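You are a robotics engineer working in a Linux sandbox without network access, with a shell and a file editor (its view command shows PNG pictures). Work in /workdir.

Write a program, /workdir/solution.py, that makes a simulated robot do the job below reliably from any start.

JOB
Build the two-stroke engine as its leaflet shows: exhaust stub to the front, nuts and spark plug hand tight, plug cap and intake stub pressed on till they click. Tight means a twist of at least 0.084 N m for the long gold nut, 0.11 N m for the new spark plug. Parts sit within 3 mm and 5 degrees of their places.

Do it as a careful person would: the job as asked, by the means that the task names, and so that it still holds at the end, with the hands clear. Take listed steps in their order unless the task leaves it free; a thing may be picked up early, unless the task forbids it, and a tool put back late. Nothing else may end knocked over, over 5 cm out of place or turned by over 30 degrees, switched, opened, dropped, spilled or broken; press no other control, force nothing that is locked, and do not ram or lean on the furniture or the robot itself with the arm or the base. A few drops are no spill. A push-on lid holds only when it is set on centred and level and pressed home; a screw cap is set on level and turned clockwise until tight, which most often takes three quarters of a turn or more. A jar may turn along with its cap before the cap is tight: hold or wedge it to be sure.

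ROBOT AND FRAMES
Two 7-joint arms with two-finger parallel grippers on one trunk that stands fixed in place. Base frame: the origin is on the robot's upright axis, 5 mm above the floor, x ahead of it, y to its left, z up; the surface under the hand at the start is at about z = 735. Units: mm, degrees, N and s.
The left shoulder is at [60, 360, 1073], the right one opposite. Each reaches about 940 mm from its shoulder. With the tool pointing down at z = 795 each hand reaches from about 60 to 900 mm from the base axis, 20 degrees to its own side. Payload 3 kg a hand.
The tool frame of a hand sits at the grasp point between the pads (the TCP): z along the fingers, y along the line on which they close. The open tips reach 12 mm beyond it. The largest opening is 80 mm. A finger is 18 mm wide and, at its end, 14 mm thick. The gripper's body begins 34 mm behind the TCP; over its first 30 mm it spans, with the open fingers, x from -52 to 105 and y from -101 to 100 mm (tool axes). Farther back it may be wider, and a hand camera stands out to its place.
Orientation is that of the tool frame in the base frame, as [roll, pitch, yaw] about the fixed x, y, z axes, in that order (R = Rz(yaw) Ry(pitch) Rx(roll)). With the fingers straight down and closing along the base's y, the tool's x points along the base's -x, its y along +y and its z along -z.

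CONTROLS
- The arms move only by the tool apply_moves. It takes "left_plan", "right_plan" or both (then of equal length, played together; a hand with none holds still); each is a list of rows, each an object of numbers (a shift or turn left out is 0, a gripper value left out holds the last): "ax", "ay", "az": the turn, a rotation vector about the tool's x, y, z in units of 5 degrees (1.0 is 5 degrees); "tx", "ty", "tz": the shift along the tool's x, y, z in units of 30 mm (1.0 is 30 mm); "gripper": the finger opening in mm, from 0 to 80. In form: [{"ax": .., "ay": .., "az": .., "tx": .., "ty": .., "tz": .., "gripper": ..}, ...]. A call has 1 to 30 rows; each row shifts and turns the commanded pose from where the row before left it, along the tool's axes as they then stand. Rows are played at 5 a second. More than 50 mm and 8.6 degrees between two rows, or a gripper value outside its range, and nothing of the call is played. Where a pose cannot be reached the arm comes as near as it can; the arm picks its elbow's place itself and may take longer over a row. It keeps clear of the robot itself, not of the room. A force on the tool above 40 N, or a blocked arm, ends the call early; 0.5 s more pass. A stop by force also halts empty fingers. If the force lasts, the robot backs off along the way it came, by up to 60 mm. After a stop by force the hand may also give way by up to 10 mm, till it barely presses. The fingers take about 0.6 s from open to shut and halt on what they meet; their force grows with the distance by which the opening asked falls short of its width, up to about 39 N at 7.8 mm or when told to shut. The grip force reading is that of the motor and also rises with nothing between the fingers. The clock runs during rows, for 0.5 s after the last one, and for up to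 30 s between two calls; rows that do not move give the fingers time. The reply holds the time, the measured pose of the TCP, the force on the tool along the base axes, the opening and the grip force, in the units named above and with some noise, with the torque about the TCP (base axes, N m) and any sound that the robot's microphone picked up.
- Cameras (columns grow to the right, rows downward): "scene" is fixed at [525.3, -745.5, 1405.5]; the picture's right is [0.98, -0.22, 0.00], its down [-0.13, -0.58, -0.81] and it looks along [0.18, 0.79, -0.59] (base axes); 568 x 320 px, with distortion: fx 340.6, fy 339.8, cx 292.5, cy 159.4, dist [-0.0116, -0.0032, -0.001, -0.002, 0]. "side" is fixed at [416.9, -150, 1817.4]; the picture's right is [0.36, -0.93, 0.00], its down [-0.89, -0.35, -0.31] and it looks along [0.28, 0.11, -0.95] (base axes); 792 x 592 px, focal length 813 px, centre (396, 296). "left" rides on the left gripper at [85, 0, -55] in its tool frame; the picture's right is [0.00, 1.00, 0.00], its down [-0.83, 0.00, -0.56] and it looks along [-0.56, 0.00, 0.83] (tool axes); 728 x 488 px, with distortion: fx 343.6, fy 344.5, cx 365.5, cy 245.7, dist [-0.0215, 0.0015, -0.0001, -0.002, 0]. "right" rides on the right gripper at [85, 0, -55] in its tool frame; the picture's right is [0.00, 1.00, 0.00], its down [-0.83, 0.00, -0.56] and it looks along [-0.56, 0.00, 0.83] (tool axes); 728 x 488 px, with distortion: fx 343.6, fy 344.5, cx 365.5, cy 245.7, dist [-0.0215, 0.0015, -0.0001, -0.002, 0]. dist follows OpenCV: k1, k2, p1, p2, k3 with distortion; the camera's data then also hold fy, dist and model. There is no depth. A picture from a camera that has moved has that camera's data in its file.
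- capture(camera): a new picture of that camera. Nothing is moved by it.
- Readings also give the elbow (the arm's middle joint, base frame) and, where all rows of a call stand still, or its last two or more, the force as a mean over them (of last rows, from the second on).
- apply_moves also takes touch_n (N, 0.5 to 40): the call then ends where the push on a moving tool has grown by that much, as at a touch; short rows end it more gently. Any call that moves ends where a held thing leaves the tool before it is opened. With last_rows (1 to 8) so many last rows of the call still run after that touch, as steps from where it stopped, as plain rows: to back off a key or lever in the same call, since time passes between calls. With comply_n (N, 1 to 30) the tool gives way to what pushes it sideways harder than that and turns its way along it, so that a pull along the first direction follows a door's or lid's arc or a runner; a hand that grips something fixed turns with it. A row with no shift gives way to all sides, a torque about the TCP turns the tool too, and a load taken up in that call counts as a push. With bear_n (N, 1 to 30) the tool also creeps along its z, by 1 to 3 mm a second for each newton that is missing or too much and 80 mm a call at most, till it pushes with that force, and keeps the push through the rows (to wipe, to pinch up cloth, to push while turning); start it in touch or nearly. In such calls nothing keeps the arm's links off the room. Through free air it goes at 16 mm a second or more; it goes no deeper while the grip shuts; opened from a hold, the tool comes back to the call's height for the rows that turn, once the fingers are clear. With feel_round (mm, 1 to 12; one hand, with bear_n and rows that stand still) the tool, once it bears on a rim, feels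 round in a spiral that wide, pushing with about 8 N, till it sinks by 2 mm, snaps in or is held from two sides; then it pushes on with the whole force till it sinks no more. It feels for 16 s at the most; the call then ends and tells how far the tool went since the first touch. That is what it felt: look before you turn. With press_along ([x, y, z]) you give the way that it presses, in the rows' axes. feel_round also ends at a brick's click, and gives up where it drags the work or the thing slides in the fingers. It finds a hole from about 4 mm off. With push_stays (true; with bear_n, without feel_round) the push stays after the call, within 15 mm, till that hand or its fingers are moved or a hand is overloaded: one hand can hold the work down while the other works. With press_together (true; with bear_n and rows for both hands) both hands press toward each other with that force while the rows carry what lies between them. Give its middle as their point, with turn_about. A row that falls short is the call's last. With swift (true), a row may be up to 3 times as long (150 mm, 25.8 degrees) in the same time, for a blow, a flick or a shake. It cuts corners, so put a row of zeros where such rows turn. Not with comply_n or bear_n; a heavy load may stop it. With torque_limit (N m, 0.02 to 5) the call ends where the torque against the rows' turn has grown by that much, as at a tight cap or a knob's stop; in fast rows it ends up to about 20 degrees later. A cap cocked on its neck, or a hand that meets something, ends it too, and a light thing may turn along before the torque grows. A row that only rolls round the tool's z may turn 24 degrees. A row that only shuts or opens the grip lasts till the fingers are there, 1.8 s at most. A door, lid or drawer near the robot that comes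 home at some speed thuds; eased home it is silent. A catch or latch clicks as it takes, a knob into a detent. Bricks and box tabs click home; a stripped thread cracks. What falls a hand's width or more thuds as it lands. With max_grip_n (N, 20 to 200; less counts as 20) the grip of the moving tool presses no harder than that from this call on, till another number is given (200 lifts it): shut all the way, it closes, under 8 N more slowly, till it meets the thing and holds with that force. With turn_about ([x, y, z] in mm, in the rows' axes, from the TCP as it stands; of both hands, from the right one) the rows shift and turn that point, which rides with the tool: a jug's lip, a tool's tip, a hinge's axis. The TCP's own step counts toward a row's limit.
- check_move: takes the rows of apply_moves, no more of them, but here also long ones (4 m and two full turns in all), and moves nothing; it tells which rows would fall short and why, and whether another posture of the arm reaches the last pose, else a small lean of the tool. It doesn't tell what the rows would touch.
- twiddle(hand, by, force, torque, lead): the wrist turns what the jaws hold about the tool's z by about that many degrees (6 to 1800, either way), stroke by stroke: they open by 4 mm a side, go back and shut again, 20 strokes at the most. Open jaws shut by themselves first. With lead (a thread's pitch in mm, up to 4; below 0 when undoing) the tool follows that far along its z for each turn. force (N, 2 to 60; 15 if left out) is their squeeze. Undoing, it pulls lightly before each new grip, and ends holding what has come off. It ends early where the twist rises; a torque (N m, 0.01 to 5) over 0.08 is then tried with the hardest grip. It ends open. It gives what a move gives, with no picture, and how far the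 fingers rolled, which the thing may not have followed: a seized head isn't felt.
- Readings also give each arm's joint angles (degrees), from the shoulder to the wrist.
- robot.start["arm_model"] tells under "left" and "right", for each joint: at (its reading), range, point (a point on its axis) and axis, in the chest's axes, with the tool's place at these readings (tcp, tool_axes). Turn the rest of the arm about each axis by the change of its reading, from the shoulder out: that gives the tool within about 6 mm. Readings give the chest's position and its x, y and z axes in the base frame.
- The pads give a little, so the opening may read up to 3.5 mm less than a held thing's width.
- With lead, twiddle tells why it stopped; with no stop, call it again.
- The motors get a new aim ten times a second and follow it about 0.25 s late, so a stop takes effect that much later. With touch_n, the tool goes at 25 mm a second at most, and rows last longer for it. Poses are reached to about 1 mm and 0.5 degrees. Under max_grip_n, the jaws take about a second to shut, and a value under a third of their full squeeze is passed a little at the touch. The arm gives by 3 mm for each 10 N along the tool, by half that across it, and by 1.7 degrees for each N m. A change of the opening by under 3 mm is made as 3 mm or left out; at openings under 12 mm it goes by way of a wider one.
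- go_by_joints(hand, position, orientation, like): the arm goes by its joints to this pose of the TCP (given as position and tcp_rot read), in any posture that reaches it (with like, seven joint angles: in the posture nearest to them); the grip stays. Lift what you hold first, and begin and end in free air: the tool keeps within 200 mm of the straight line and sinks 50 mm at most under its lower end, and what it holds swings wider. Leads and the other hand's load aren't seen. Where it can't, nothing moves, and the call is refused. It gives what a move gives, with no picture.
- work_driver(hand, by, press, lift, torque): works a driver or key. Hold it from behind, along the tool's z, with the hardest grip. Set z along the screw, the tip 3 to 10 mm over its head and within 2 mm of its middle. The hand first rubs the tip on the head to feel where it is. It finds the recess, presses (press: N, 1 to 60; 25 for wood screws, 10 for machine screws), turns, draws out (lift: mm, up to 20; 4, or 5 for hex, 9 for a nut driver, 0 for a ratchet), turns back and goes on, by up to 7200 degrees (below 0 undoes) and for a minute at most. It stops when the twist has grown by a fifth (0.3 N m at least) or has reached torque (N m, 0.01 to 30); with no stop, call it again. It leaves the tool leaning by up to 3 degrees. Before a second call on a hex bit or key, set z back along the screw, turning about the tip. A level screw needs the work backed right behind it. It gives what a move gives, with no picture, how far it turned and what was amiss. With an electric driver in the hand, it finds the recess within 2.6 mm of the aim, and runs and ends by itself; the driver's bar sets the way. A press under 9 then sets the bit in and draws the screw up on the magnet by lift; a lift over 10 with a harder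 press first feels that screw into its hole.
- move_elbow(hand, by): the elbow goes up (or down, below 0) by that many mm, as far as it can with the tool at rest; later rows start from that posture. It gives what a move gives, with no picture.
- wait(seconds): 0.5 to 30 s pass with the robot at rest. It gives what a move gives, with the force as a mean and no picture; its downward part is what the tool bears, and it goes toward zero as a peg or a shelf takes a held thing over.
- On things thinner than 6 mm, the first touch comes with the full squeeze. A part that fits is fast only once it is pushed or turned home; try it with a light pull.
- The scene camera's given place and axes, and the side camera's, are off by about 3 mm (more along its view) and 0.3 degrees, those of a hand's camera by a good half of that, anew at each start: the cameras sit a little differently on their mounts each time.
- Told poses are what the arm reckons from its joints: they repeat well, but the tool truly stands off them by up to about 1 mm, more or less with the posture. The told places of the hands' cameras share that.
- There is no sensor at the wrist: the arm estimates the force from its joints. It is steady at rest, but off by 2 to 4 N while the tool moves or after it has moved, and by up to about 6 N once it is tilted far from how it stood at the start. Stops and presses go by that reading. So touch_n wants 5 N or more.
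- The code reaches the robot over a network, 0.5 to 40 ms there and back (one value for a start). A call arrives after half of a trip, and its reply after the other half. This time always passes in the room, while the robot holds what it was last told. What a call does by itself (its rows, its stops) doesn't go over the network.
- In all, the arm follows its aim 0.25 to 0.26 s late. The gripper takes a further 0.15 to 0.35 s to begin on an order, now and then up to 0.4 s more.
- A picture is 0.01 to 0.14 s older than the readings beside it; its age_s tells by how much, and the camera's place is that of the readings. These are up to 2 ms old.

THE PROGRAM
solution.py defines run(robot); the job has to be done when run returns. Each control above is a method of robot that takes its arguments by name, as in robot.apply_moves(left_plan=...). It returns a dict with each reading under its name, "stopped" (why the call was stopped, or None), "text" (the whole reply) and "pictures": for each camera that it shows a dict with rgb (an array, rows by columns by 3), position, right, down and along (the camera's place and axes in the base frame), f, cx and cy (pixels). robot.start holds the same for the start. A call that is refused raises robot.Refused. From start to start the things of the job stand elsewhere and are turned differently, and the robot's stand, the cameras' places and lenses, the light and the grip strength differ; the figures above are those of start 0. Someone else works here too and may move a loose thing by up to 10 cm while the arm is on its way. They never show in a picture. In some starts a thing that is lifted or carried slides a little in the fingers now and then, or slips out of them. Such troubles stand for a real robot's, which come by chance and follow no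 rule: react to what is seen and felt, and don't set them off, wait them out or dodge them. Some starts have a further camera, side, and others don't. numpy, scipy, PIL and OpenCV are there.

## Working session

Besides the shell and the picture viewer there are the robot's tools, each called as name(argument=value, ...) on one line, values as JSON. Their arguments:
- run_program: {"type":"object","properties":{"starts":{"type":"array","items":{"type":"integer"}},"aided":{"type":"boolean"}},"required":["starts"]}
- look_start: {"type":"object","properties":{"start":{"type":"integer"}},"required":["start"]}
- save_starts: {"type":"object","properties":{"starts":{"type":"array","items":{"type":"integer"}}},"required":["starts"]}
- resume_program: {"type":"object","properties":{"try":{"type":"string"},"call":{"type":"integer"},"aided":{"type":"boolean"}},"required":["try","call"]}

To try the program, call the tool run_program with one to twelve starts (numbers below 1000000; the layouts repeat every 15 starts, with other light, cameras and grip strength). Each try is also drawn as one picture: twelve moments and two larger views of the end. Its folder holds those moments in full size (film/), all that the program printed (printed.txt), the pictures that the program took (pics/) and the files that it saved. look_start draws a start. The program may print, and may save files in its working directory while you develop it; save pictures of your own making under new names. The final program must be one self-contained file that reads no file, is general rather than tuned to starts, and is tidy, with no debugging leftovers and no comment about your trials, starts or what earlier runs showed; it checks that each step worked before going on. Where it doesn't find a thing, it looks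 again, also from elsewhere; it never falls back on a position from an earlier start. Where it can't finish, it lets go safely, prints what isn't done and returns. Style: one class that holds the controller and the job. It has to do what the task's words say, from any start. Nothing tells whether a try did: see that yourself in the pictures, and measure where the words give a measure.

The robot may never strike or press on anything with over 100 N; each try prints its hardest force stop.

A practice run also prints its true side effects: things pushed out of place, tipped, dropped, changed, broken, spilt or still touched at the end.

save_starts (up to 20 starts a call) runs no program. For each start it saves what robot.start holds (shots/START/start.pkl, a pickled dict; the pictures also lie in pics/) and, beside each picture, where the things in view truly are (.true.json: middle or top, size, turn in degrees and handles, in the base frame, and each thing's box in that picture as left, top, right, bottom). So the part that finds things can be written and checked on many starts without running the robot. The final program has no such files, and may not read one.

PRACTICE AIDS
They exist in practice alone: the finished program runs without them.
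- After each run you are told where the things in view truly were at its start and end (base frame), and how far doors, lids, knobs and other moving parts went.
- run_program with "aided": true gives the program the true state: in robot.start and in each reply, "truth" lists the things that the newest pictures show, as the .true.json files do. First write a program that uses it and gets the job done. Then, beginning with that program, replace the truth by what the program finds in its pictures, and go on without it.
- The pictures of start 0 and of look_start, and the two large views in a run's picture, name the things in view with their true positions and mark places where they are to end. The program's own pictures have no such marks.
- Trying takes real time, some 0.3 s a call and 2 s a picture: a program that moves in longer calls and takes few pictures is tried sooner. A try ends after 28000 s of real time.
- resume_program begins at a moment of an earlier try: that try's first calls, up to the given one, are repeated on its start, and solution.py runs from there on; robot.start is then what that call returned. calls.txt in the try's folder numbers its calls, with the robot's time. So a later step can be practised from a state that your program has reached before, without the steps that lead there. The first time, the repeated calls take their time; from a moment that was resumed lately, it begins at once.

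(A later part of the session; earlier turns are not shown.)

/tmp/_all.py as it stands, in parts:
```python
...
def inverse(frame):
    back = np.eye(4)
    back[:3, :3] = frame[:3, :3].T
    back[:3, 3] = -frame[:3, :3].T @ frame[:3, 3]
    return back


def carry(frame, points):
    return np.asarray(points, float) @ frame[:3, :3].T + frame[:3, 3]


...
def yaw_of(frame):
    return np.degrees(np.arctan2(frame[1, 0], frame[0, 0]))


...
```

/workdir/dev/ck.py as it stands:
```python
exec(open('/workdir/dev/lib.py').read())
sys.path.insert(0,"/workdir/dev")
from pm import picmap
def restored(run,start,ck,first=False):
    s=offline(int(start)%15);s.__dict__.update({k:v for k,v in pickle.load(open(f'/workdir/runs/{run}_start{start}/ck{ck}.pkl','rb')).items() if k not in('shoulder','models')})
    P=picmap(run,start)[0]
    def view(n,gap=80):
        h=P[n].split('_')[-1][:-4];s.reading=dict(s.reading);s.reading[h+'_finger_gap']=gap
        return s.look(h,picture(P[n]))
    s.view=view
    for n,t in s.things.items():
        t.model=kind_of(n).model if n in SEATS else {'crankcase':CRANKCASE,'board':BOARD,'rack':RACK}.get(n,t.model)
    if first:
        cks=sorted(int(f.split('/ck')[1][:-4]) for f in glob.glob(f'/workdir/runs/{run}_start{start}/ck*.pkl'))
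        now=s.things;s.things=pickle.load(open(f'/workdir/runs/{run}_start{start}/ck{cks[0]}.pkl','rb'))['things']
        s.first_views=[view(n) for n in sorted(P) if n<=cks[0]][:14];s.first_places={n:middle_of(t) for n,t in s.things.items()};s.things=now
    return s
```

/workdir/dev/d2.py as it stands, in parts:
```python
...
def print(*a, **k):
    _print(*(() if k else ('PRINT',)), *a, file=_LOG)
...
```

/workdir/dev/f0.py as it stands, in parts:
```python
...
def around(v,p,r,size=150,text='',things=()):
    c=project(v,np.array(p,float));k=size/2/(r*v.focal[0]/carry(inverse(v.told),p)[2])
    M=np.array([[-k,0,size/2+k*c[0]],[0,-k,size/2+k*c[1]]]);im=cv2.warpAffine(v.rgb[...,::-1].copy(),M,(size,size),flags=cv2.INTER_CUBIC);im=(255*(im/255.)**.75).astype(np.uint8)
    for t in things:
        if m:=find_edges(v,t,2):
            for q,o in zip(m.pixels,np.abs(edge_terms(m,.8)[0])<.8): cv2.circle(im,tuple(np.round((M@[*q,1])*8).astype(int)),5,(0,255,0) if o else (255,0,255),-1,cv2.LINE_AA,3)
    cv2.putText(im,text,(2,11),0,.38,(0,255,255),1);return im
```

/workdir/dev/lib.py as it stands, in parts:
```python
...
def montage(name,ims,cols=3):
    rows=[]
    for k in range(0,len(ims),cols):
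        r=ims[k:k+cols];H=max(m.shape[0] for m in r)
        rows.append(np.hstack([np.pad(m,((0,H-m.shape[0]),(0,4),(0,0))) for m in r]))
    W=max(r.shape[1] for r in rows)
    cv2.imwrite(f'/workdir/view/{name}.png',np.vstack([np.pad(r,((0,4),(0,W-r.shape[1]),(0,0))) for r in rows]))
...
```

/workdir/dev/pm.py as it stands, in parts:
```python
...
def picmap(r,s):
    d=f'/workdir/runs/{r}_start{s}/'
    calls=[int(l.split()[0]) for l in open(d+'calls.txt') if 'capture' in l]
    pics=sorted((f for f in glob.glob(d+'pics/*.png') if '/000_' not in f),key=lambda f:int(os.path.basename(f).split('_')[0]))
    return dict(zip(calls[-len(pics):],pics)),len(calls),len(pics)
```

```bash
cd /workdir; grep -h " spot #" runs/03[2-7]_start*/log.txt /dev/null | grep -v "#5[0-9] \(barrel\|head\)" | sed -E 's/ +/ /g; s/\[[^]]*\]//; s/yaw [-0-9.]+//' | awk '{$1="";$2="";print}' | sed -E 's/(dowel|nut|washer) [0-9]/\1/' | sort | awk '{k=$1; if($2=="False") a[k]=a[k]" F"; else a[k]=a[k]" "$5"("int($3)")"} END{for(k in a) print k":"a[k]}'
export OMP_NUM_THREADS=1; cat > /tmp/a.py <<'E'
exec(open('/workdir/dev/f0.py').read())
s=restored('037','212',451)
P=picmap('037','212')[0]
p=[630.8,54.46,750]
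print(carry(inverse(s.things['crankcase'].frame),p), s.things['crankcase'].frame[:3,3], yaw_of(s.things['crankcase'].frame))
print({n:np.round(carry(inverse(s.things['crankcase'].frame),t.frame[:3,3])) for n,t in s.things.items()})
ims=[around(s.view(c),p,110,400,f'{c}') for c in sorted(P) if c>451]
montage('a',ims,3)
E
python3 /tmp/a.py
```

```text
reed: F F F F 0.87(0) 0.88(0) 0.88(0) 0.88(0) 0.89(0) 0.90(0) 0.90(0) 0.91(0) 0.91(0) 0.91(0) 0.92(0) 0.92(0) 0.92(0) 0.95(0) 0.82(0) 0.85(0) 0.86(0) 0.86(0) 0.87(0) 0.87(0) 0.89(0) 0.89(0) 0.89(0) 0.90(0) 0.90(0) 0.90(0) 0.90(0) 0.91(0) 0.91(0) 0.92(0) 0.92(0) 0.93(0) 0.93(0) 0.93(0) 0.93(0) 0.94(0) 0.94(0) 0.94(0) 0.94(0) 0.96(0) 0.96(0) 0.90(0) 0.91(0) 0.94(0) 0.95(0) 0.95(0) 0.97(0) 0.78(153) 0.85(179) 0.75(179) 0.76(179) 0.81(179) 0.88(180) 0.86(54) 1.07(55) 1.08(55) 1.10(55) 1.10(55) 0.93(56) 0.93(56) 1.04(56) 0.92(56) 1.06(56) 0.91(56) 0.98(56) 1.05(56) 1.07(56) 0.99(56) 1.06(56) 0.84(56) 1.07(56) 0.93(56) 0.99(56) 1.07(56) 1.03(56)
barrel: F F F F F F 0.82(0) 0.86(0) 0.87(0) 0.89(0) 0.76(0) 0.76(0) 0.83(0) 0.84(0) 0.84(0) 0.85(0) 0.87(0) 0.88(0) 0.88(0) 0.88(0) 0.83(0) 0.84(0) 0.86(0) 0.87(0) 0.81(0) 0.83(0) 0.85(0) 0.85(0) 0.90(0) 0.87(0) 0.93(0) 0.87(0) 0.94(0) 0.83(0) 0.84(89)
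cap: 0.95(0) 0.99(0) 0.95(89) 1.05(89) 1.06(89) 1.02(90)
washer: 0.89(0) 0.90(0) 0.91(0) 0.92(0) 0.93(0) 0.93(0) 0.93(0) 0.93(0) 0.94(0) 0.94(0) 0.94(0) 0.95(0) 0.96(0) 0.96(0) 0.96(0) 0.97(0) 0.97(0) 0.98(0) 1.03(5) 0.56(50)
nut: 0.71(0) 0.71(0) 0.72(0) 0.73(0) 0.75(0) 0.75(0) 0.76(0) 0.76(0) 0.78(0) 0.79(0) 0.82(0) 0.82(0) 0.88(0) 1.02(89)
dowel: F F F F 0.63(0) 0.70(0) 0.70(0) 0.70(0) 0.70(0) 0.71(0) 0.71(0) 0.71(0) 0.71(0) 0.71(0) 0.72(0) 0.73(0) 0.73(0) 0.73(0) 0.73(0) 0.74(0) 0.74(0) 0.74(0) 0.74(0) 0.74(0) 0.74(0) 0.74(0) 0.75(0) 0.75(0) 0.75(0) 0.75(0) 0.75(0) 0.75(0) 0.75(0) 0.75(0) 0.75(0) 0.75(0) 0.76(0) 0.76(0) 0.76(0) 0.76(0) 0.76(0) 0.76(0) 0.77(0) 0.77(0) 0.77(0) 0.77(0) 0.77(0) 0.77(0) 0.77(0) 0.77(0) 0.77(0) 0.78(0) 0.78(0) 0.78(0) 0.78(0) 0.78(0) 0.78(0) 0.78(0) 0.78(0) 0.78(0) 0.78(0) 0.78(0) 0.78(0) 0.79(0) 0.79(0) 0.79(0) 0.79(0) 0.79(0) 0.79(0) 0.79(0) 0.80(0) 0.80(0) 0.80(0) 0.80(0) 0.80(0) 0.80(0) 0.80(0) 0.81(0) 0.81(0) 0.81(0) 0.82(0) 0.82(0) 0.82(0) 0.83(0) 0.83(0) 0.84(0) 0.86(0) 0.86(0) 0.90(0) 0.90(0) 0.92(0) 0.96(0) 1.06(0) 0.89(0) 0.94(0) 1.04(0) 1.03(0) 1.08(0) 0.85(0) 1.05(0) 0.91(0) 0.95(0) 0.97(0) 1.06(0) 1.04(0) 1.07(0) 1.08(0) 1.09(0) 0.93(0) 0.90(0) 1.03(1) 0.75(1) 0.56(40) 0.61(89) 0.63(89) 0.60(90) 0.68(90) 0.69(90) 0.71(90) 0.77(90) 0.77(90) 0.81(90) 0.87(90) 0.78(90) 0.78(90) 0.86(90) 0.85(90)
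stub: 0.91(0) 1.02(0) 0.91(0) 0.62(166) 0.86(180) 0.89(97) 0.89(97)
copper: 0.85(0) 0.87(0) 0.92(0) 0.92(0) 0.93(0) 0.87(0) 0.87(0) 0.89(0) 0.90(0) 0.91(0) 0.92(0) 0.92(0) 0.93(0) 0.93(0) 0.93(0) 0.89(0) 1.00(11) 1.00(12)
plug: 0.77(0) 0.74(0) 0.92(0) 0.80(88) 0.90(89) 0.91(90) 0.87(90)
head: F F 0.95(0) 0.92(0) 0.92(0) 0.92(0) 0.93(0) 0.93(0) 0.93(0) 0.93(0) 0.93(0) 0.94(0) 0.94(0) 0.94(0) 0.94(0) 0.93(0) 0.93(0) 0.94(0) 0.94(0) 0.95(0) 0.96(0) 0.93(0) 0.94(0) 0.95(0)
green: 0.93(0) 1.03(0) 0.89(0) 0.89(0) 0.89(0) 0.90(0) 0.90(0) 0.91(0) 0.91(0) 0.91(0) 0.92(0) 0.92(0) 0.92(0) 0.93(0) 0.93(0) 0.93(0) 0.93(0) 0.93(0) 0.92(0) 1.02(0) 0.99(3)
[ 18.25 -50.49  13.03] [675.63  83.99 736.97] -76.49579582651765
{'crankcase': array([0., 0., 0.]), 'leaflet': array([-10., 205.,   5.]), 'board': array([263.,  31.,   0.]), 'rack': array([-333.,    6.,   -0.]), 'green': array([ 0.,  0., 91.]), 'copper': array([  0.,   0., 155.]), 'washer 1': array([-28.,  28., 183.]), 'washer 2': array([ 28., -28., 183.]), 'washer 3': array([ 28.,  28., 183.]), 'washer 4': array([-28., -28., 183.]), 'nut 2': array([242., -62.,  14.]), 'nut 3': array([291., -60.,  14.]), 'nut 4': array([341., -58.,  14.]), 'plug': array([287.,  52.,   7.]), 'cap': array([331., 109.,  14.]), 'stub': array([259., 116.,   9.]), 'barrel': array([-1.,  1., 94.]), 'head': array([ -0.,   0., 156.]), 'reed': array([  60., -186.,    1.]), 'dowel 1': array([28., 28., 88.]), 'dowel 2': array([-28., -28.,  88.])}
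```

View /workdir/view/a.png

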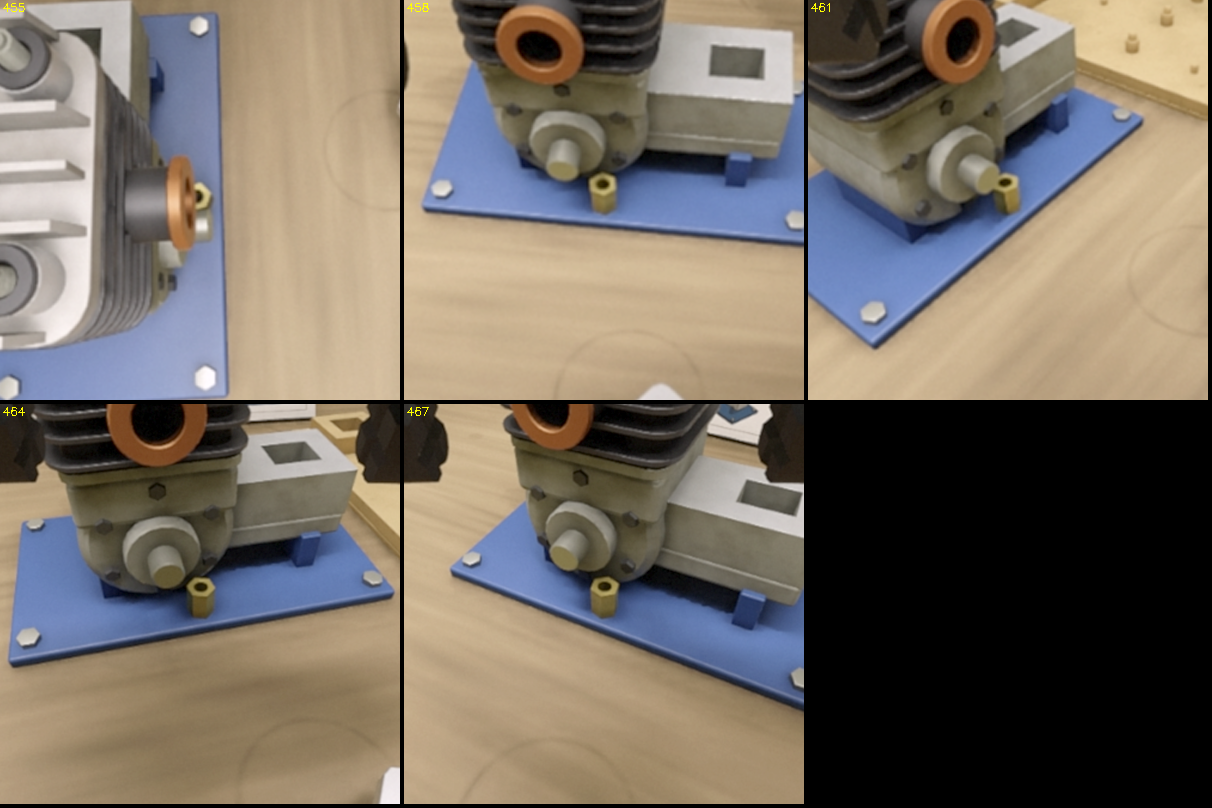

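```bash
cd /workdir; cat src/10_geometry.py; sed -n 1,27p src/20_parts.py; sed -n 60,110p src/20_parts.py
```

```text
# ---------------------------------------------------------------- geometry

UP = np.array([0.0, 0.0, 1.0])
AXIS = (0.0, 0.0)


def pose(x=0.0, y=0.0, z=0.0, yaw=0.0):
    """A 4x4 frame at a place, turned about the vertical by yaw degrees."""
    c, s = np.cos(np.radians(yaw)), np.sin(np.radians(yaw))
    return np.array([[c, -s, 0, x], [s, c, 0, y], [0, 0, 1, z], [0, 0, 0, 1.0]])


def twist(shift=(0, 0, 0), turn=(0, 0, 0)):
    """A 4x4 frame from a shift and a rotation vector in degrees."""
    frame = np.eye(4)
    frame[:3, :3] = cv2.Rodrigues(np.radians(np.asarray(turn, float)))[0]
    frame[:3, 3] = shift
    return frame


def inverse(frame):
    back = np.eye(4)
    back[:3, :3] = frame[:3, :3].T
    back[:3, 3] = -frame[:3, :3].T @ frame[:3, 3]
    return back


def carry(frame, points):
    return np.asarray(points, float) @ frame[:3, :3].T + frame[:3, 3]


def placed(frames, points):
    """The points as each of the frames carries them."""
    return np.swapaxes(frames[..., :3, :3] @ np.transpose(points) + frames[..., :3, 3:], -1, -2)


def shifted(frames, shifts):
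    change = np.zeros(np.shape(shifts)[:-1] + (4, 4))
    change[..., :3, 3] = shifts
    return frames + change


def raised(frames, heights):
    return shifted(frames, np.multiply.outer(heights, UP))


def turns(period):
    """The frames that turn about the vertical in steps of period degrees."""
    return np.array([pose(yaw=yaw) for yaw in range(0, 360, period)])


def rotvec(frame):
    return Rotation.from_matrix(frame[:3, :3]).as_rotvec(degrees=True)


def yaw_of(frame):
    return np.degrees(np.arctan2(frame[1, 0], frame[0, 0]))


def tilt_of(frame):
    return np.degrees(np.arccos(np.clip(frame[2, 2], -1, 1)))


def wrap(angle, period=360.0):
    return (angle + period / 2) % period - period / 2


def unit(vectors):
    return vectors / np.maximum(norm(vectors, axis=-1, keepdims=True), 1e-9)


def dot(these, those):
    return (these * those).sum(-1)


def angle_between(these, those):
    return np.degrees(np.arccos(np.clip(dot(these, those), -1, 1)))


def between(start, end, share):
    """The frame that lies a share of the way from start to end."""
    frame = start @ twist(turn=rotvec(inverse(start) @ end) * share)
    frame[:3, 3] = start[:3, 3] + (end[:3, 3] - start[:3, 3]) * share
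    return frame


# ------------------------------------------------------------------ shapes
# A shape is a set of upright convex prisms (a core polygon grown by a radius)
# and of the edges that a camera can see on them.


def rect(half_x, half_y, x=0.0, y=0.0):
    return [(x + half_x, y - half_y), (x + half_x, y + half_y),
            (x - half_x, y + half_y), (x - half_x, y - half_y)]


def hexagon(flats):
    angles = np.radians(30 + 60 * np.arange(6))
    return flats / np.sqrt(3) * np.c_[np.cos(angles), np.sin(angles)]


def prism(core, radius, low, high, edges="ts", solid=True):
    """edges names what shows: t(op outline), b(ottom outline), s(ides)."""
    return Record(core=np.array(core, float).reshape(-1, 2), radius=radius,
                  low=low, high=high, edges=edges, solid=solid)


def hole(core, radius, height):
    return prism(core, radius, height, height, "t", solid=False)


def spread(length, step, least=1):
    count = max(least, int(length / step + 0.613))
    return (np.arange(count) + 0.5) / count


def corner_arcs(core):
    """For each corner of a core, the range of directions that it faces."""
    if len(core) == 1:
        return [(0.0, 2 * np.pi)]
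    sides = np.roll(core, -1, 0) - core
    facing = np.arctan2(-sides[:, 0], sides[:, 1])
    return [(facing[i - 1], (facing[i] - facing[i - 1]) % (2 * np.pi)) for i in range(len(core))]


def outline(part, step):
    """Points round a prism, with their outward normals."""
    points, angles = [], []
    for i, (first, sweep) in enumerate(corner_arcs(part.core)):
        corner, following = part.core[i], part.core[(i + 1) % len(part.core)]
        if part.radius > 0:
            shares = spread(part.radius * sweep, step, int(sweep * 2.6))
            points.append(np.tile(corner, (len(shares), 1)))
            angles.append(first + sweep * shares)
        if len(part.core) > 1:
            shares = spread(norm(following - corner), step)
            points.append(corner + shares[:, None] * (following - corner))
            angles.append(np.full(len(shares), first + sweep))
    angles = np.concatenate(angles)
    normals = np.c_[np.cos(angles), np.sin(angles)]
    return np.vstack(points) + part.radius * normals, normals


def faces(part):
    """The planes (normal, offset) that bound a prism, its round sides cut into facets."""
    angles = np.concatenate([first + sweep * np.linspace(0, 1, 2 + int(sweep * 2 * (part.radius > 0)))[1:]
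                             for first, sweep in corner_arcs(part.core)])
    normals = np.c_[np.cos(angles), np.sin(angles)]
    offsets = (normals @ part.core.T).max(1) + 0.97 * part.radius
    return np.vstack([np.c_[normals, np.zeros(len(normals)), offsets],
                      [0, 0, 1, part.high], [0, 0, -1, -part.low]])


def skin(parts, spacing):
    """Points all over the faces of prisms."""
    points = []
    for part in parts:
        rim = np.vstack([outline(part, spacing)[0]] + [part.core] * (part.radius == 0))
        grid = rim.min(0) + list(product(*(size * spread(size, spacing) for size in np.ptp(rim, axis=0))))
        sides = faces(part)[:-2]
        inside = grid[(grid @ sides[:, :2].T < sides[:, 3]).all(1)]
        layers = [(rim, z) for z in np.linspace(part.low, part.high, 2 + int((part.high - part.low) / spacing))]
        layers += [(inside, part.low), (inside, part.high)]
        points += [np.c_[layer, np.full(len(layer), z)] for layer, z in layers]
    return np.vstack(points)


def shape(parts, step):
    """Gathers the level edges of prisms, their bounding planes and points on their skin."""
    solids = [faces(part) for part in parts if part.solid]
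    points, tangents = [np.zeros((0, 3))], [np.zeros((0, 3))]
    for part in parts:
        rim, normals = outline(part, step)
        for height in [part.high] * ("t" in part.edges) + [part.low] * ("b" in part.edges):
            edge, shown = np.c_[rim, np.full(len(rim), height)], np.ones(len(rim), bool)
            for planes in solids * part.solid:
                outside = edge @ planes[:, :3].T - planes[:, 3]
                shown &= (outside[:, :-2].max(1) > -0.05) | (outside[:, -2:].max(1) > 0.01)
            points.append(edge[shown])
            tangents.append(np.c_[-normals[:, 1], normals[:, 0], np.zeros(len(rim))][shown])
    skins = [skin([part], 10) for part in parts if part.solid]
    whole = np.vstack(skins)
    middle = (whole.min(0) + whole.max(0)) / 2
    return Record(parts=parts, step=step, points=np.vstack(points), tangents=np.vstack(tangents), solids=solids,
                  skins=skins, skin=whole, middle=middle, radius=norm(whole - middle, axis=1).max())


def with_edges(model, frame, step, holes):
    """A shape with further edges: the outlines of holes that are given in a frame."""
    for part in holes:
        rim, normals = outline(part, step)
        model.points = np.vstack([model.points, carry(frame, np.c_[rim, np.full(len(rim), part.high)])])
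        model.tangents = np.vstack([model.tangents, (normals[:, ::-1] * [-1, 1]) @ frame[:3, :2].T])
    return model


def with_taper(model, foot, top, height):
    """A shape with a further solid that widens from an outline at its foot to one at a height."""
    foot, top = np.c_[foot, np.zeros(len(foot))], np.c_[top, np.full(len(top), height)]
    model.solids.append(ConvexHull(np.vstack([foot, top])).equations * [1, 1, 1, -1])
    for start, end in [*zip(foot, top), *zip(foot, np.roll(foot, 1, 0))]:
        shares = spread(norm(end - start), model.step)[:, None]
        model.points = np.vstack([model.points, start + shares * (end - start)])
        model.tangents = np.vstack([model.tangents, unit(shares * (end - start))])
    return model


def grounded(model, frames):
    """The frames, raised or lowered till the shape's lowest point is at height 0."""
    return raised(frames, -placed(frames, model.skin)[..., 2].min(-1))


def edges_from(model, eye):
    """A shape's edge points and tangents, with the upright outlines seen from an eye."""
    points, tangents = [model.points], [model.tangents]
    for part in model.parts:
        if "s" not in part.edges:
            continue
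        heights = part.low + (part.high - part.low) * spread(part.high - part.low, model.step)
        for corner, (first, sweep) in zip(part.core, corner_arcs(part.core)):
            feet = [corner]
            if part.radius > 0:
                to_eye = eye[:2] - corner
                aside = np.arccos(min(1.0, part.radius / max(norm(to_eye), 1e-6)))
                angles = np.arctan2(to_eye[1], to_eye[0]) + np.array([aside, -aside])
                feet = [corner + part.radius * np.array([np.cos(a), np.sin(a)])
                        for a in angles if aside > 0 and (a - first) % (2 * np.pi) <= sweep]
            for foot in feet:
                points.append(np.c_[np.tile(foot, (len(heights), 1)), heights])
                tangents.append(np.tile(UP, (len(heights), 1)))
    return np.vstack(points), np.vstack(tangents)


def hidden_by(solids, points, eye, grow=-0.12):
    """Which points have one of the solids between them and the eye."""
    hidden = np.zeros(len(points), bool)
    for planes in solids:
        room = planes[:, 3] + grow - points @ planes[:, :3].T
        rate = (eye - points) @ planes[:, :3].T
        rate[np.abs(rate) < 1e-9] = 1e-9
        enter = np.where(rate < 0, room / rate, 0).max(1)
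        leave = np.where(rate > 0, room / rate, 1).min(1)
        hidden |= np.maximum(enter, 0) < np.minimum(leave, 1)
    return hidden


# ----------------------------------------------------------------- terrain
# Maps of how high things stand, a cell to the millimetre, with everything grown sideways by a margin.

MAP_CORNER, MAP_SIZE = np.array([150.0, -950.0]), (1050, 1900)
TIGHT, CLOSE, NEAR, WIDE, FAR = 1, 2, 6, 13, 60
LEAST, ROOMY, AMPLE = (TIGHT, CLOSE, NEAR), (NEAR, NEAR, WIDE), (WIDE, WIDE, FAR)   # for the fingers, palm and arm


def terrain_of(things, bench):
    """A function that gives the map of things on the bench for a margin."""
    blocks = [carry(thing.frame, points) for thing in things for points in thing.model.skins]
    heights = np.full(MAP_SIZE, bench, np.float32)
    for block in sorted(blocks, key=lambda points: points[:, 2].max()):
        cells = np.round(block[:, :2] - MAP_CORNER).astype(np.int32)
        cv2.fillConvexPoly(heights, cv2.convexHull(cells[:, ::-1].copy()), float(block[:, 2].max()))

    @lru_cache(maxsize=None)
    def grown(margin):
        square = round(0.42 * margin)
        return cv2.dilate(cv2.dilate(heights, np.ones((2 * square + 1,) * 2)),
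                          cv2.getStructuringElement(cv2.MORPH_CROSS, (3, 3)), iterations=margin - square)

    return grown


def height_at(heights, points):
    rows, columns = (np.clip(points[..., i] - MAP_CORNER[i] + 0.5, 0, MAP_SIZE[i] - 1).astype(int) for i in (0, 1))
    return heights[rows, columns]


def depth_in(heights, frames, points):
    """For each frame, how far its points would have to rise to be over a map; below 0 where they are."""
    points = placed(frames, points)
    return (height_at(heights, points) - points[..., 2]).max(-1)


def clearance_round(heights, place):
    """A function that tells for frames near a place how far their points stay from a map, or how deep they are."""
    corner = np.round(place - (240, 240, 30))
    tops = height_at(heights, corner[:2] + 2 * np.dstack(np.mgrid[:240, :240])) - corner[2]
    field, buried = np.full((160, 240, 240), 27, np.float32), 0.0
    for level in range(160):
        aside = cv2.distanceTransform(np.uint8(tops < 2 * level), cv2.DIST_L2, cv2.DIST_MASK_PRECISE)
        for over, layer in enumerate(field[level:level + 14]):
            np.minimum(layer, 2 * np.hypot(aside, over) - 1, out=layer)
    for layer in field[::-1]:
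        buried += np.clip(5 - layer, 0, 2)
        layer -= 0.3 * buried

    def clearance(frames, points):
        cells = np.moveaxis(placed(frames, points) - corner, -1, 0) / 2
        return map_coordinates(np.moveaxis(field, 0, -1), cells, order=1, cval=FAR).min(-1)

    return clearance


# ------------------------------------------------------------------- parts
# Sizes in mm. Each part's origin is the middle of its foot. The crankcase's origin is on the bench
# under the piston, with x toward the intake and y to the back; fitted parts share those axes.

DECK, INTAKE, STUD_TOP = 92.0, 70.0, 197.0
STUDS = [(-28.0, 28.0), (28.0, -28.0), (28.0, 28.0), (-28.0, -28.0)]
PLAIN_STUDS, DOWEL_STUDS = STUDS[:2], STUDS[2:]
POCKET = (82.0, 0.0)
PEGS = (-75, -25, 25, 75)

CRANKCASE = shape(
    [prism(rect(109.7, 61, 25.05), 0, 0, 7.8, "t"),
     prism(rect(31.35, 31.45), 9.6, DECK - 6, DECK, "t"),
     prism(rect(41, 39), 0, 8, DECK - 6, ""),
     prism(rect(18, 47), 0, 31, 68, ""),
     prism(rect(8, 60), 0, 42, 58, ""),
     prism(rect(36.05, 26.1, 74.05), 0, 26, INTAKE, "t"),
     prism(rect(5, 30, 86), 0, 8, 26, ""),
     prism(AXIS, 19.7, DECK + 12, DECK + 47, "s"),
     prism(AXIS, 12, DECK, DECK + 12, ""),
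     hole(AXIS, 19.55, DECK),
     hole(rect(13.8, 11.8, *POCKET), 0, INTAKE)]
    + [hole(stud, 6.1, DECK) for stud in DOWEL_STUDS]
    + [prism(stud, 3.15, DECK, STUD_TOP - 18, "s") for stud in STUDS]
    + [prism(stud, 3.45, STUD_TOP - 18, STUD_TOP - 1.5, "s") for stud in STUDS]
    + [prism((x, y), 5.5, 7.8, 12, "") for x in (-74, 124) for y in (-51, 51)], 3)

             + [prism(stud, 8.8, 9, 26.1, "t") for stud in STUDS] + [hole(stud, 4.27, 26.1) for stud in STUDS]
             + [prism(rect(1.45, 37.9, x), 0, 9, 25.6, "t") for x in (-15.5, 15.5)]
             + [prism(rect(1.45, 28, x), 0, 9, 25.6, "t") for x in (-42.45, 42.45)]
             + [prism(rect(1.2, 14, 0, y), 0, 9, 24.6, "t") for y in (-27, 27)], 2)
WASHER = shape([prism(AXIS, 8.45, 0.6, 2.4, "tb"), hole(AXIS, 4.1, 2.4), hole(AXIS, 4.1, 0.6)], 1)
NUT = shape([prism(hexagon(13), 0, 0, 18, "tbs"), hole(AXIS, 3.83, 18), hole(AXIS, 3.83, 0)], 1)
PLUG = shape([prism(AXIS, 3, 0, 1.4, ""), prism(AXIS, 6.75, 1.4, 12.2, "bs"), prism(AXIS, 9.7, 12.2, 16.3, "b"),
              prism(hexagon(20.8), 0, 16.3, 26.5, "tbs"), prism(AXIS, 5.55, 26.5, 55, "ts"),
              prism(AXIS, 2.95, 55, 63, "s"), prism(AXIS, 2, 63, 65, "")], 1)
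CAP = shape([prism(AXIS, 10.3, 0, 42.5, "bs"), prism(AXIS, 8.6, 42.5, 45.5, "t")], 1.5)
REED = shape([prism(rect(14.9, 11.85), 6.1, 24.5, 33, "tb"), hole(AXIS, 9.1, 33),
              prism(rect(12.8, 11), 0, 18.8, 24.5, "s"), prism(rect(12.8, 6.5), 0, 9.6, 18.8, ""),
              prism(rect(12.8, 2), 0, 0, 9.6, "")], 1.5)
REED = with_taper(REED, rect(12.8, 2), rect(12.8, 11), 18.8)
STUB = shape([prism(AXIS, 8.4, 0, 6, ""), prism(AXIS, 16.85, 6, 9, "tb"),
              prism(AXIS, 12.9, 9, 37, "t"), prism(AXIS, 13.55, 25.2, 33.4, "tbs"), hole(AXIS, 9.35, 37)], 1.5)

DOWN = np.diag([-1.0, 1.0, -1.0, 1.0])
PAD, TIP, PAD_HALF = 5.0, 12.2, 8.8     # from the TCP to the pads' best spot and to their ends; half their width
PAD_SPOT = twist((0, 0, PAD))

# Points that lie so deep under the hand's and the arm's surface that no stud can pass between them unnoticed.
PALM_DEPTH, ARM_DEPTH = 3, 7
PALM = skin([prism(rect(18, 100), 0, -100, -37), prism([(10, 0), (0, 75), (-10, 0), (0, -75)], 18, -100, -78),
             prism(rect(14, 13, -35), 0, -77, -45), prism(rect(14, 11, 90), 0, -79, -48),
             prism(rect(28, 4, 47), 0, -97, -63)], 9)
FLANGES = {hand: skin([prism([(22, 0), (5, 72), (-5, 72), (-22, 0)] * np.array(side), 20, -147, -110)], 14)
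           for hand, side in SIDE.items()}
WRIST = skin([prism(AXIS, 38, -76, 100), prism([(0, -17), (0, 17), (-108, 25), (-108, 20)], 20, -44, 44)], 14)
FOREARM = skin([prism([(0, 0), (-110, 0)], 46, 30, 100), prism([(0, 0), (-110, 0)], 39, 100, 124),
                prism([(-90, 0), (-150, 0)], 47, -15, 100), prism([(-190, 0), (-330, 0)], 48, -48, 75)], 14)


@lru_cache(maxsize=None)
def fingers_at(gap):
    """The fingers in the tool's frame at an opening."""
    parts = [prism(rect(wide, (far - near) / 2, 0, side * (gap + near + far) / 2), 0, low, high)
             for wide, near, far, low, high in ((PAD_HALF, 0, 13.5, -5.2, TIP), (10, 8, 20, -16, -5.2),
                                                (10.5, 11, 27, -34, -16)) for side in (1, -1)]
    fingers = shape(parts, 20)
    fingers.skin = np.vstack([skin(parts[:2], 4), skin(parts[2:], 7)])
    return fingers


def plumb_in(tool):
    """The frame between the pads whose z runs the way that a held part would sink."""
    return twist((0, 0, PAD + 2), (0, np.degrees(np.arctan2(-tool[2, 0], -tool[2, 2])), 0))
```

```bash
cd /workdir; cat src/50_arms.py
```

```text
# -------------------------------------------------------------- controller

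# How far a wrist is sent from its shoulder, its last joint from mid range, and the tool from pointing down.
USUAL, UTMOST = Record(reach=714, turn=150, tilt=63), Record(reach=717, turn=158, tilt=70)
DETOUR, NO_WAY = 7, 45  # the costs of setting a part down on the way and of a pose that will not do


def arm_at(model, joints):
    """At joint angles: the tool's frame, two points on the forearm's axis, and how they all move for each degree."""
    frame, points, axes = np.eye(4), [], []
    for point, axis, angle in zip(np.array(model["point"]), np.array(model["axis"]), joints - model["at"]):
        points.append(carry(frame, point))
        axes.append(frame[:3, :3] @ axis)
        frame = frame @ twist(point, axis * angle) @ twist(-point)
    frame = frame @ twist(model["tcp"], rotvec(np.transpose(model["tool_axes"])))
    forearm = np.array([points[5], points[5] + 100 * axes[4] * np.sign(axes[4] @ (points[3] - points[5]))])
    tip, wrist, back = (np.radians(np.cross(axes, place - points)).T for place in (frame[:3, 3], *forearm))
    return frame, forearm, np.vstack([tip, np.transpose(axes), np.vstack([wrist, back]) * (np.arange(7) < 5)])


def joints_for(model, joints, target, forearm=None):
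    """The joint angles that an arm comes to as its tool goes to a target, and if given its forearm near to a place."""
    weights = np.repeat([1.0, 0.0 if forearm is None else 0.03], 6)
    for _ in range(70):
        frame, now, rates = arm_at(model, joints)
        miss = np.r_[target[:3, 3] - frame[:3, 3], rotvec(target @ inverse(frame)),
                     np.zeros(6) if forearm is None else np.ravel(forearm - now)]
        step = np.linalg.pinv(rates * weights[:, None]) @ (miss * weights)
        joints = joints + step / max(1.0, np.abs(step).max() / 3)
    return joints


def best_bred(rate, limits, chance):
    """The lowest cost that an evolution strategy finds for a variation of a grip, and that variation."""
    batches = chance.uniform(-limits, limits, (20, 3000, 7))
    best = np.vstack(batches)[np.argsort(np.ravel([rate(batch, thinning=31) for batch in batches]))[:200]]
    paths = np.zeros_like(best)
    for count, scatter in zip(np.geomspace(200, 3, 30).astype(int), np.geomspace(1.3, 0.15, 30)):
        brood = max(6, 240 // count), count
        steps = chance.normal(0, scatter, (*brood, 7)) * [5, 4, 6, 2, 6, 2, 8] * chance.uniform(0, 1, (*brood, 1))
        steps += paths[:count] * chance.uniform(0, 1, (*brood, 1))
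        trials = np.clip(best[:count] + np.vstack([0 * steps[:1], steps]), -limits, limits)
        costs = np.hstack([rate(batch) for batch in np.array_split(np.vstack(trials), 1 + count // 50)])
        costs = costs.reshape(-1, count)
        trials, order = trials[costs.argmin(0), np.arange(count)], np.argsort(costs.min(0))
        best, paths = trials[order], (0.6 * paths[:count] + trials - best[:count])[order]
        if costs.min() > NO_WAY + 25 * scatter:
            break
    return costs.min(), best[0]


def cost_of(way):
    return way.cost


def easy(way):
    return way and way.cost - way.toll < 15


class Setback(Exception):
    """A step went wrong and may be tried again."""


class EngineBuilder:
    """Finds the kit, and fits its parts one by one in the leaflet's order."""

    def __init__(self, robot):
        self.robot = robot
        self.reading = robot.start
        self.aim = {hand: self.tool(hand) for hand in HANDS}
        self.things = {}
        self.fitted, self.missing, self.colours, self.stages = [], {}, {}, {}
        self.first_views, self.first_places, self.shunned, self.sounds = [], {}, [], set()
        self.hand, self.held, self.width = "right", None, 0.0
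        self.bench, self.chance = 740.0, np.random.default_rng(0)
        self.mounts, self.camera_in_tool, self.models, self.shoulder = {}, {}, {}, {}

    # ---- arms

    def call(self, control, **arguments):
        reply = getattr(self.robot, control)(**arguments)
        if "left_position" in reply:
            self.reading = reply
        for heard in re.findall(r"heard: (.*)", reply["text"]):
            self.sounds.update(re.findall(r"[a-z]+", heard))
        return reply

    def tool(self, hand):
        frame = twist(self.reading[hand + "_position"])
        frame[:3, :3] = Rotation.from_euler("xyz", self.reading[hand + "_tcp_rot"], degrees=True).as_matrix()
        return frame

    def gap(self, hand):
        return self.reading[hand + "_finger_gap"]

    def force(self, hand):
        return np.array(self.reading[hand + "_force"])

    def move(self, hand, *targets, speed=235.0, gap=None, rest=0, **options):
        """Take the tool through the targets at a speed in mm/s. Tells whether it ran to the end."""
        rows, here = [], self.aim[hand]
        for target in targets:
            way, start = inverse(here) @ target, here
            count = int(np.ceil(max(norm(way[:3, 3]) * 5 / speed, norm(rotvec(way)) / 8.3, 1e-6)))
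            for i in range(1, count + 1):
                there = between(start, target, i / count)
                step, here = inverse(here) @ there, there
                rows.append(dict(zip(("tx", "ty", "tz", "ax", "ay", "az"),
                                     map(float, np.r_[step[:3, 3] / 30, rotvec(step) / 5]))))
        rows += [{} for _ in range(rest)]
        if gap is not None:
            rows[0]["gripper"] = float(gap)
        self.aim[hand] = here
        for first in range(0, len(rows), 30):
            reply = self.call("apply_moves", **{hand + "_plan": rows[first:first + 30]}, **options)
            if reply["stopped"] or "out of reach" in reply["text"] or "bear_n" in options:
                self.aim[hand] = self.tool(hand)
                return False
        return True

    def settle(self, hand, target, **options):
        """Move to a target in free air, and make up for a drift of the commanded pose."""
        for _ in range(3):
            if not self.move(hand, target, rest=1, **options):
                return False
            miss = inverse(target) @ self.tool(hand)
            if norm(miss[:3, 3]) < 1.0 and norm(rotvec(miss)) < 0.4:
                break
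            self.aim[hand] = self.tool(hand)
        return True

    def set_gap(self, hand, gap, **options):
        self.move(hand, rest=1, gap=gap, **options)
        self.move(hand, rest=1)

    def posture(self, hand, frames, swivel=0.0):
        """The arm at tool poses, with its elbow up or swivelled aside by so many degrees."""
        axis, across, side = frames[..., :3, 2], frames[..., :3, 0], SIDE[hand]
        flange = frames[..., :3, 3] - 207 * axis - self.shoulder[hand]
        outward, angle = unit(flange * [1, 1, 0]), np.radians(swivel)[..., None]
        for inertia in (0, 0.6, 0.6, 0.6):
            wrist = flange - 88 * outward
            span, line = np.maximum(norm(wrist, axis=-1, keepdims=True), 100.0), unit(wrist)
            corner = np.arccos(np.minimum(1.0, (span ** 2 + 392.8 ** 2 - 326.6 ** 2) / (785.6 * span))) + 0.212
            aside = unit(np.cross(UP, line))
            aside = aside * np.cos(angle) + np.cross(line, aside) * np.sin(angle)
            along = line * np.cos(corner) + np.cross(aside, line) * np.sin(corner)
            outward = unit(unit(np.cross(axis, np.cross(along, axis))) + inertia * outward)
        wrist, hinge = flange - 88 * outward, np.cross(outward, axis)
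        upper = np.arccos(np.clip((span ** 2 + 326.6 ** 2 - 392.8 ** 2) / (653.2 * span), -1, 1)) + 0.255

        def frame_of(*columns):
            frame = np.array(frames)
            frame[..., :3, :] = np.stack(columns, -1)
            return shifted(frame, self.shoulder[hand])

        turn = np.degrees(np.arctan2(dot(np.cross(outward, across), axis), -dot(outward, across)))
        return Record(wrist=frame_of(outward, -side * hinge, axis, flange),
                      forearm=frame_of(along, np.cross(along, hinge), -side * hinge, wrist),
                      span=norm(wrist, axis=-1), turn=wrap(turn + 45 * side), sideways=dot(axis, aside),
                      sag=angle_between(line * np.cos(upper) - np.cross(aside, line) * np.sin(upper), UP),
                      bend=angle_between(along, axis), roll=angle_between(hinge, aside), tilt=angle_between(axis, -UP))

    def effort(self, hand, arm, limits):
        """How awkward postures are for an arm, and by how much they pass its limits."""
        cost = ((np.maximum(0.0, arm.span - 640) / 45) ** 2 + ((arm.turn - 35 * SIDE[hand]) / 110) ** 2
                + 2 * arm.sideways ** 2 + (np.maximum(0.0, 22 - arm.bend) / 7) ** 2)
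        excess = (250 - arm.span, arm.span - limits.reach, np.abs(arm.turn) - limits.turn, arm.tilt - limits.tilt,
                  8 - arm.bend, arm.roll - 115, arm.sag - 96)
        return cost, np.maximum(0.0, excess).sum(0)

    def strain(self, hand, frames):
        """How awkward tool poses are for an arm; infinite where they are out of its usual reach."""
        cost, excess = self.effort(hand, self.posture(hand, frames), USUAL)
        return np.where(excess > 0, np.inf, cost)

    def within_reach(self, hand, frames):
        """The poses, drawn toward the shoulder as far as the arm needs."""
        for _ in range(4):
            wrist = self.posture(hand, frames).forearm[..., :3, 3] - self.shoulder[hand]
            excess = np.maximum(0.0, norm(wrist, axis=-1, keepdims=True) - UTMOST.reach)
            frames = shifted(frames, -unit(wrist * [1, 1, 0]) * excess)
        return frames

    def set_posture(self, hand, target, swivel, tolerance):
        """With the tool at rest, give the arm the posture from which its forearm comes to a target as planned."""
        model, reading = self.models[hand], self.reading
        start = np.array(reading[hand + "_joint angles"], float)
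        here = arm_at(model, start)[0]
        to_model = here @ inverse(self.tool(hand))
        joints = joints_for(model, start, to_model @ target)
        planned = carry(to_model @ self.posture(hand, target, swivel).forearm, [(0, 0, 0), (-100, 0, 0)])
        if norm(arm_at(model, joints)[1] - planned, axis=1).max() < tolerance:
            return
        joints = joints_for(model, joints_for(model, joints, to_model @ target, planned), here)
        if np.abs(joints - np.clip(joints, *np.sort(model["range"]).T)).max() > 5:
            return
        for stage in np.linspace(start, joints, 2 + int(np.abs(joints - start).max() / 18))[1:]:
            with suppress(self.robot.Refused):      # short stages keep the tool from swinging out
                if self.call("go_by_joints", hand=hand, like=joints_for(model, stage, here).tolist(),
                             position=reading[hand + "_position"], orientation=reading[hand + "_tcp_rot"])["stopped"]:
                    break
        self.aim[hand] = self.tool(hand)

    def terrain(self, but=None, more=()):
        standing = [thing for name, thing in self.things.items() if name != but and not thing.held]
        return terrain_of([*standing, *more], self.bench)

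    def overlaps(self, terrain, hand, frames, gaps, margins, swivel=0.0):
        """How far tool poses have to rise till the fingers, the palm and the arm clear all things by their margins."""
        fingers, palm, arm = map(terrain, np.add(margins, (0, PALM_DEPTH, ARM_DEPTH)).tolist())
        posture = self.posture(hand, frames, swivel)
        jaws = np.vstack([fingers_at(max(round(gap), 14)).skin for gap in gaps])
        links = (frames, FLANGES[hand]), (posture.wrist, WRIST), (posture.forearm, FOREARM)
        return np.array([depth_in(fingers, frames, jaws) + 0.7,
                         depth_in(palm, frames, PALM) + PALM_DEPTH + 2.5,
                         np.max([depth_in(arm, *link) for link in links], 0) + ARM_DEPTH + min(margins[2], NEAR)])

    def lift_needed(self, terrain, hand, frames, gaps, margins=LEAST, swivel=0.0):
        return self.overlaps(terrain, hand, frames, gaps, margins, swivel).max(0)

    def track(self, terrain, start, target):
        """The corners of a way that carries a load over other things as little as can be, and climbs in the open."""
        in_front = carry(self.things["crankcase"].frame, list(product(range(-240, 281, 40), (-130, -170, -210), [0])))
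        corners, exposure = np.vstack([start, in_front[in_front[:, 0] > 430]]), 0.0
        for end, (margin, weight) in product((start, target), ((WIDE, 10), (FAR, 1))):
            under = 3 + weight * np.sqrt(np.abs(height_at(terrain(margin), np.linspace(end, corners, 40)) - self.bench))
            exposure += norm((corners - end)[:, :2], axis=1) * under.mean(0) + abs(target - start)[2] / 2 * under[-1]
        corner = corners[exposure.argmin(), :2]
        return np.array([start, (*corner, start[2]), (*corner, target[2]), target])

    def route(self, terrain, hand, start, target, gap, load):
        """Poses that lead up, over all things and down to a target, turning the way that the wrist allows."""
        headings = [np.degrees(np.arctan2(-end[0, 1], end[1, 1])) for end in (start, target)]
        wanted = self.posture(hand, target).turn - SIDE[hand] * (self.reading[hand + "_joint angles"][6] + 45)
        turn = wanted + wrap(headings[1] - headings[0] - wanted)
        ends, last = (start[:3, 3], target[:3, 3]), pose(yaw=-turn) @ target
        corners = self.track(terrain, *ends) if load else np.array(ends)
        along = np.r_[0, np.cumsum(norm(np.diff(corners, axis=0), axis=1))]
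        legs = 1 + int(max(np.hypot(turn, norm(rotvec(inverse(start) @ last))) / 8, along[-1] / 42))
        shares = np.linspace(0, 1, 3 * legs + 1)
        frames = np.array([pose(yaw=turn * share) @ between(start, last, share) for share in shares])
        frames[:, :3, 3] = np.transpose([np.interp(shares * along[-1], along, column) for column in corners.T])
        frames = self.within_reach(hand, frames)
        lifts = self.lift_needed(terrain, hand, frames, (gap, gap / 3), AMPLE) + 14
        if load:
            lifts = np.maximum(lifts, depth_in(terrain(WIDE), frames @ load.frame, load.model.skin) + 12)
        heights = np.maximum(frames[:, 2, 3] + np.maximum(lifts, 0), self.bench + 95)
        heights = np.minimum(np.maximum.accumulate(heights), np.maximum.accumulate(heights[::-1])[::-1])
        lifts = maximum_filter1d(heights - frames[:, 2, 3], 7)[::3]
        return self.within_reach(hand, raised(frames[::3], lifts))

    def travel(self, hand, target, gap=None, load=None, descent=0.0, swivel=0.0):
        """Go to a pose, keeping the arm and its load well clear, ready for a descent. Tells whether it got there."""
        start = self.aim[hand] = self.tool(hand)
        terrain, bottom = self.terrain(), raised(target, -descent)
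        route = self.route(terrain, hand, start, target, max(gap or 0.0, self.gap(hand)), load)
        if route[0][2, 3] > start[2, 3] + 5 and not self.move(hand, route[0], speed=150):
            return False
        self.set_posture(hand, self.tool(hand), 0.0, 30)
        if not self.move(hand, *route, gap=gap, speed=120 if load else 235):
            return False
        close = self.overlaps(terrain, hand, bottom, [0], AMPLE, swivel)[2] > -15
        self.set_posture(hand, bottom, swivel, 3 if close else 40)
        self.aim[hand] = self.tool(hand)
        return self.move(hand, route[-1], target, speed=100, rest=1)

    def park(self, hand):
        spot = pose(400, 520 * SIDE[hand], self.bench + 440, 15 * SIDE[hand]) @ DOWN
        if norm(self.tool(hand)[:3, 3] - spot[:3, 3]) > 30:
            self.travel(hand, spot)

    def make_way_for(self, hand):
        self.park("left" if hand == "right" else "right")

    # ---- cameras

    def read_start(self):
        start = self.robot.start
        for hand in HANDS:
            self.mounts[hand] = guess(None, np.eye(4), [2, 2, 3, 0.25, 0.25, 0.25])
            told = make_view(start["pictures"][hand], self.mounts[hand]).told
            self.camera_in_tool[hand] = inverse(self.tool(hand)) @ told
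            self.models[hand] = start["arm_model"][hand]
            self.shoulder[hand] = np.dot(self.models[hand]["point"][1], start["chest axes"]) + start["chest position"]

    def look(self, hand, picture=None):
        view = make_view(picture or self.call("capture", camera=hand)["pictures"][hand], self.mounts[hand])
        view.tool = view.told @ inverse(self.camera_in_tool[hand])
        view.blockers = [("fingers", fingers_at(round(self.gap(hand) * 2) / 2), view.tool)]
        view.blockers += [(name, thing.model, frame_in(view, thing)) for name, thing in self.things.items()]
        return view
```

```bash
cd /workdir; sed -n 446,452p runs/037_start212/calls.txt | cut -c1-300; cat dev/slips.py; cat dev/x5.py; python3 dev/slips.py 028 031 032 034 037 2>&1 | cut -c1-170
```

```text
446 695.3 s apply_moves
447 696.9 s apply_moves
448 696.9 s capture
449 698.5 s apply_moves
450 700.7 s apply_moves
451 703.2 s apply_moves
452 704.3 s apply_moves
import re,glob,sys,collections
C=collections.Counter();S=collections.Counter();per=[]
for r in sys.argv[1:]:
  for d in sorted(glob.glob(f'/workdir/runs/{r}_start*')):
    cur=None;n=0
    for l in open(d+'/log.txt'):
        if l.startswith('PLAN'): cur=l.split()[1]
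        if l.startswith(' at '): C[cur]+=1
        if 'slipped out' in l and l.startswith('PRINT'): S[cur]+=1;n+=1
    per.append(n)
print({k:(S[k],C[k]) for k in C},sum(S.values()),sum(C.values()),per)
exec(open('/workdir/dev/f0.py').read())
from multiprocessing import Pool
def job(f):
  try:
    s=restored(f.run,f.st,f.ck);n=f.name;P=kind_of(n);T=np.array(f.true[0]);s.shunned=[]
    fr=pose(yaw=f.true[1])@twist(turn=(0,f.true[2],0));fr=shifted(fr,T-carry(fr,P.model.middle))
    if n=='barrel': return ''
    s.register(n,guess(P.model,fr,[1]*6));w=s.next_way(n,None,s.terrain(n))
    near={k:np.round(carry(inverse(s.things[k].frame),T)) for k in ('crankcase','board','rack')};k=min(near,key=lambda k:norm(near[k]))
    return f'{f.id} {k} {near[k]} t{f.true[2]} '+(f'c{w.cost-w.toll:.0f} det{w.detour} w{w.grip.width}' if w else 'NONE '+str(s.in_the_way(n)))
  except Exception as e: return f.id+repr(e)
with Pool(2) as p: print('\n'.join(p.map(job,[f for f in falls('029','030','033') if re.search(sys.argv[1],f.id) and f.true],1)))
{'reed': (6, 91), 'dowel': (5, 223), 'green': (3, 50), 'barrel': (6, 55), 'copper': (3, 49), 'head': (2, 46), 'washer': (4, 188), 'nut': (5, 179), 'plug': (7, 51), 'cap':
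```

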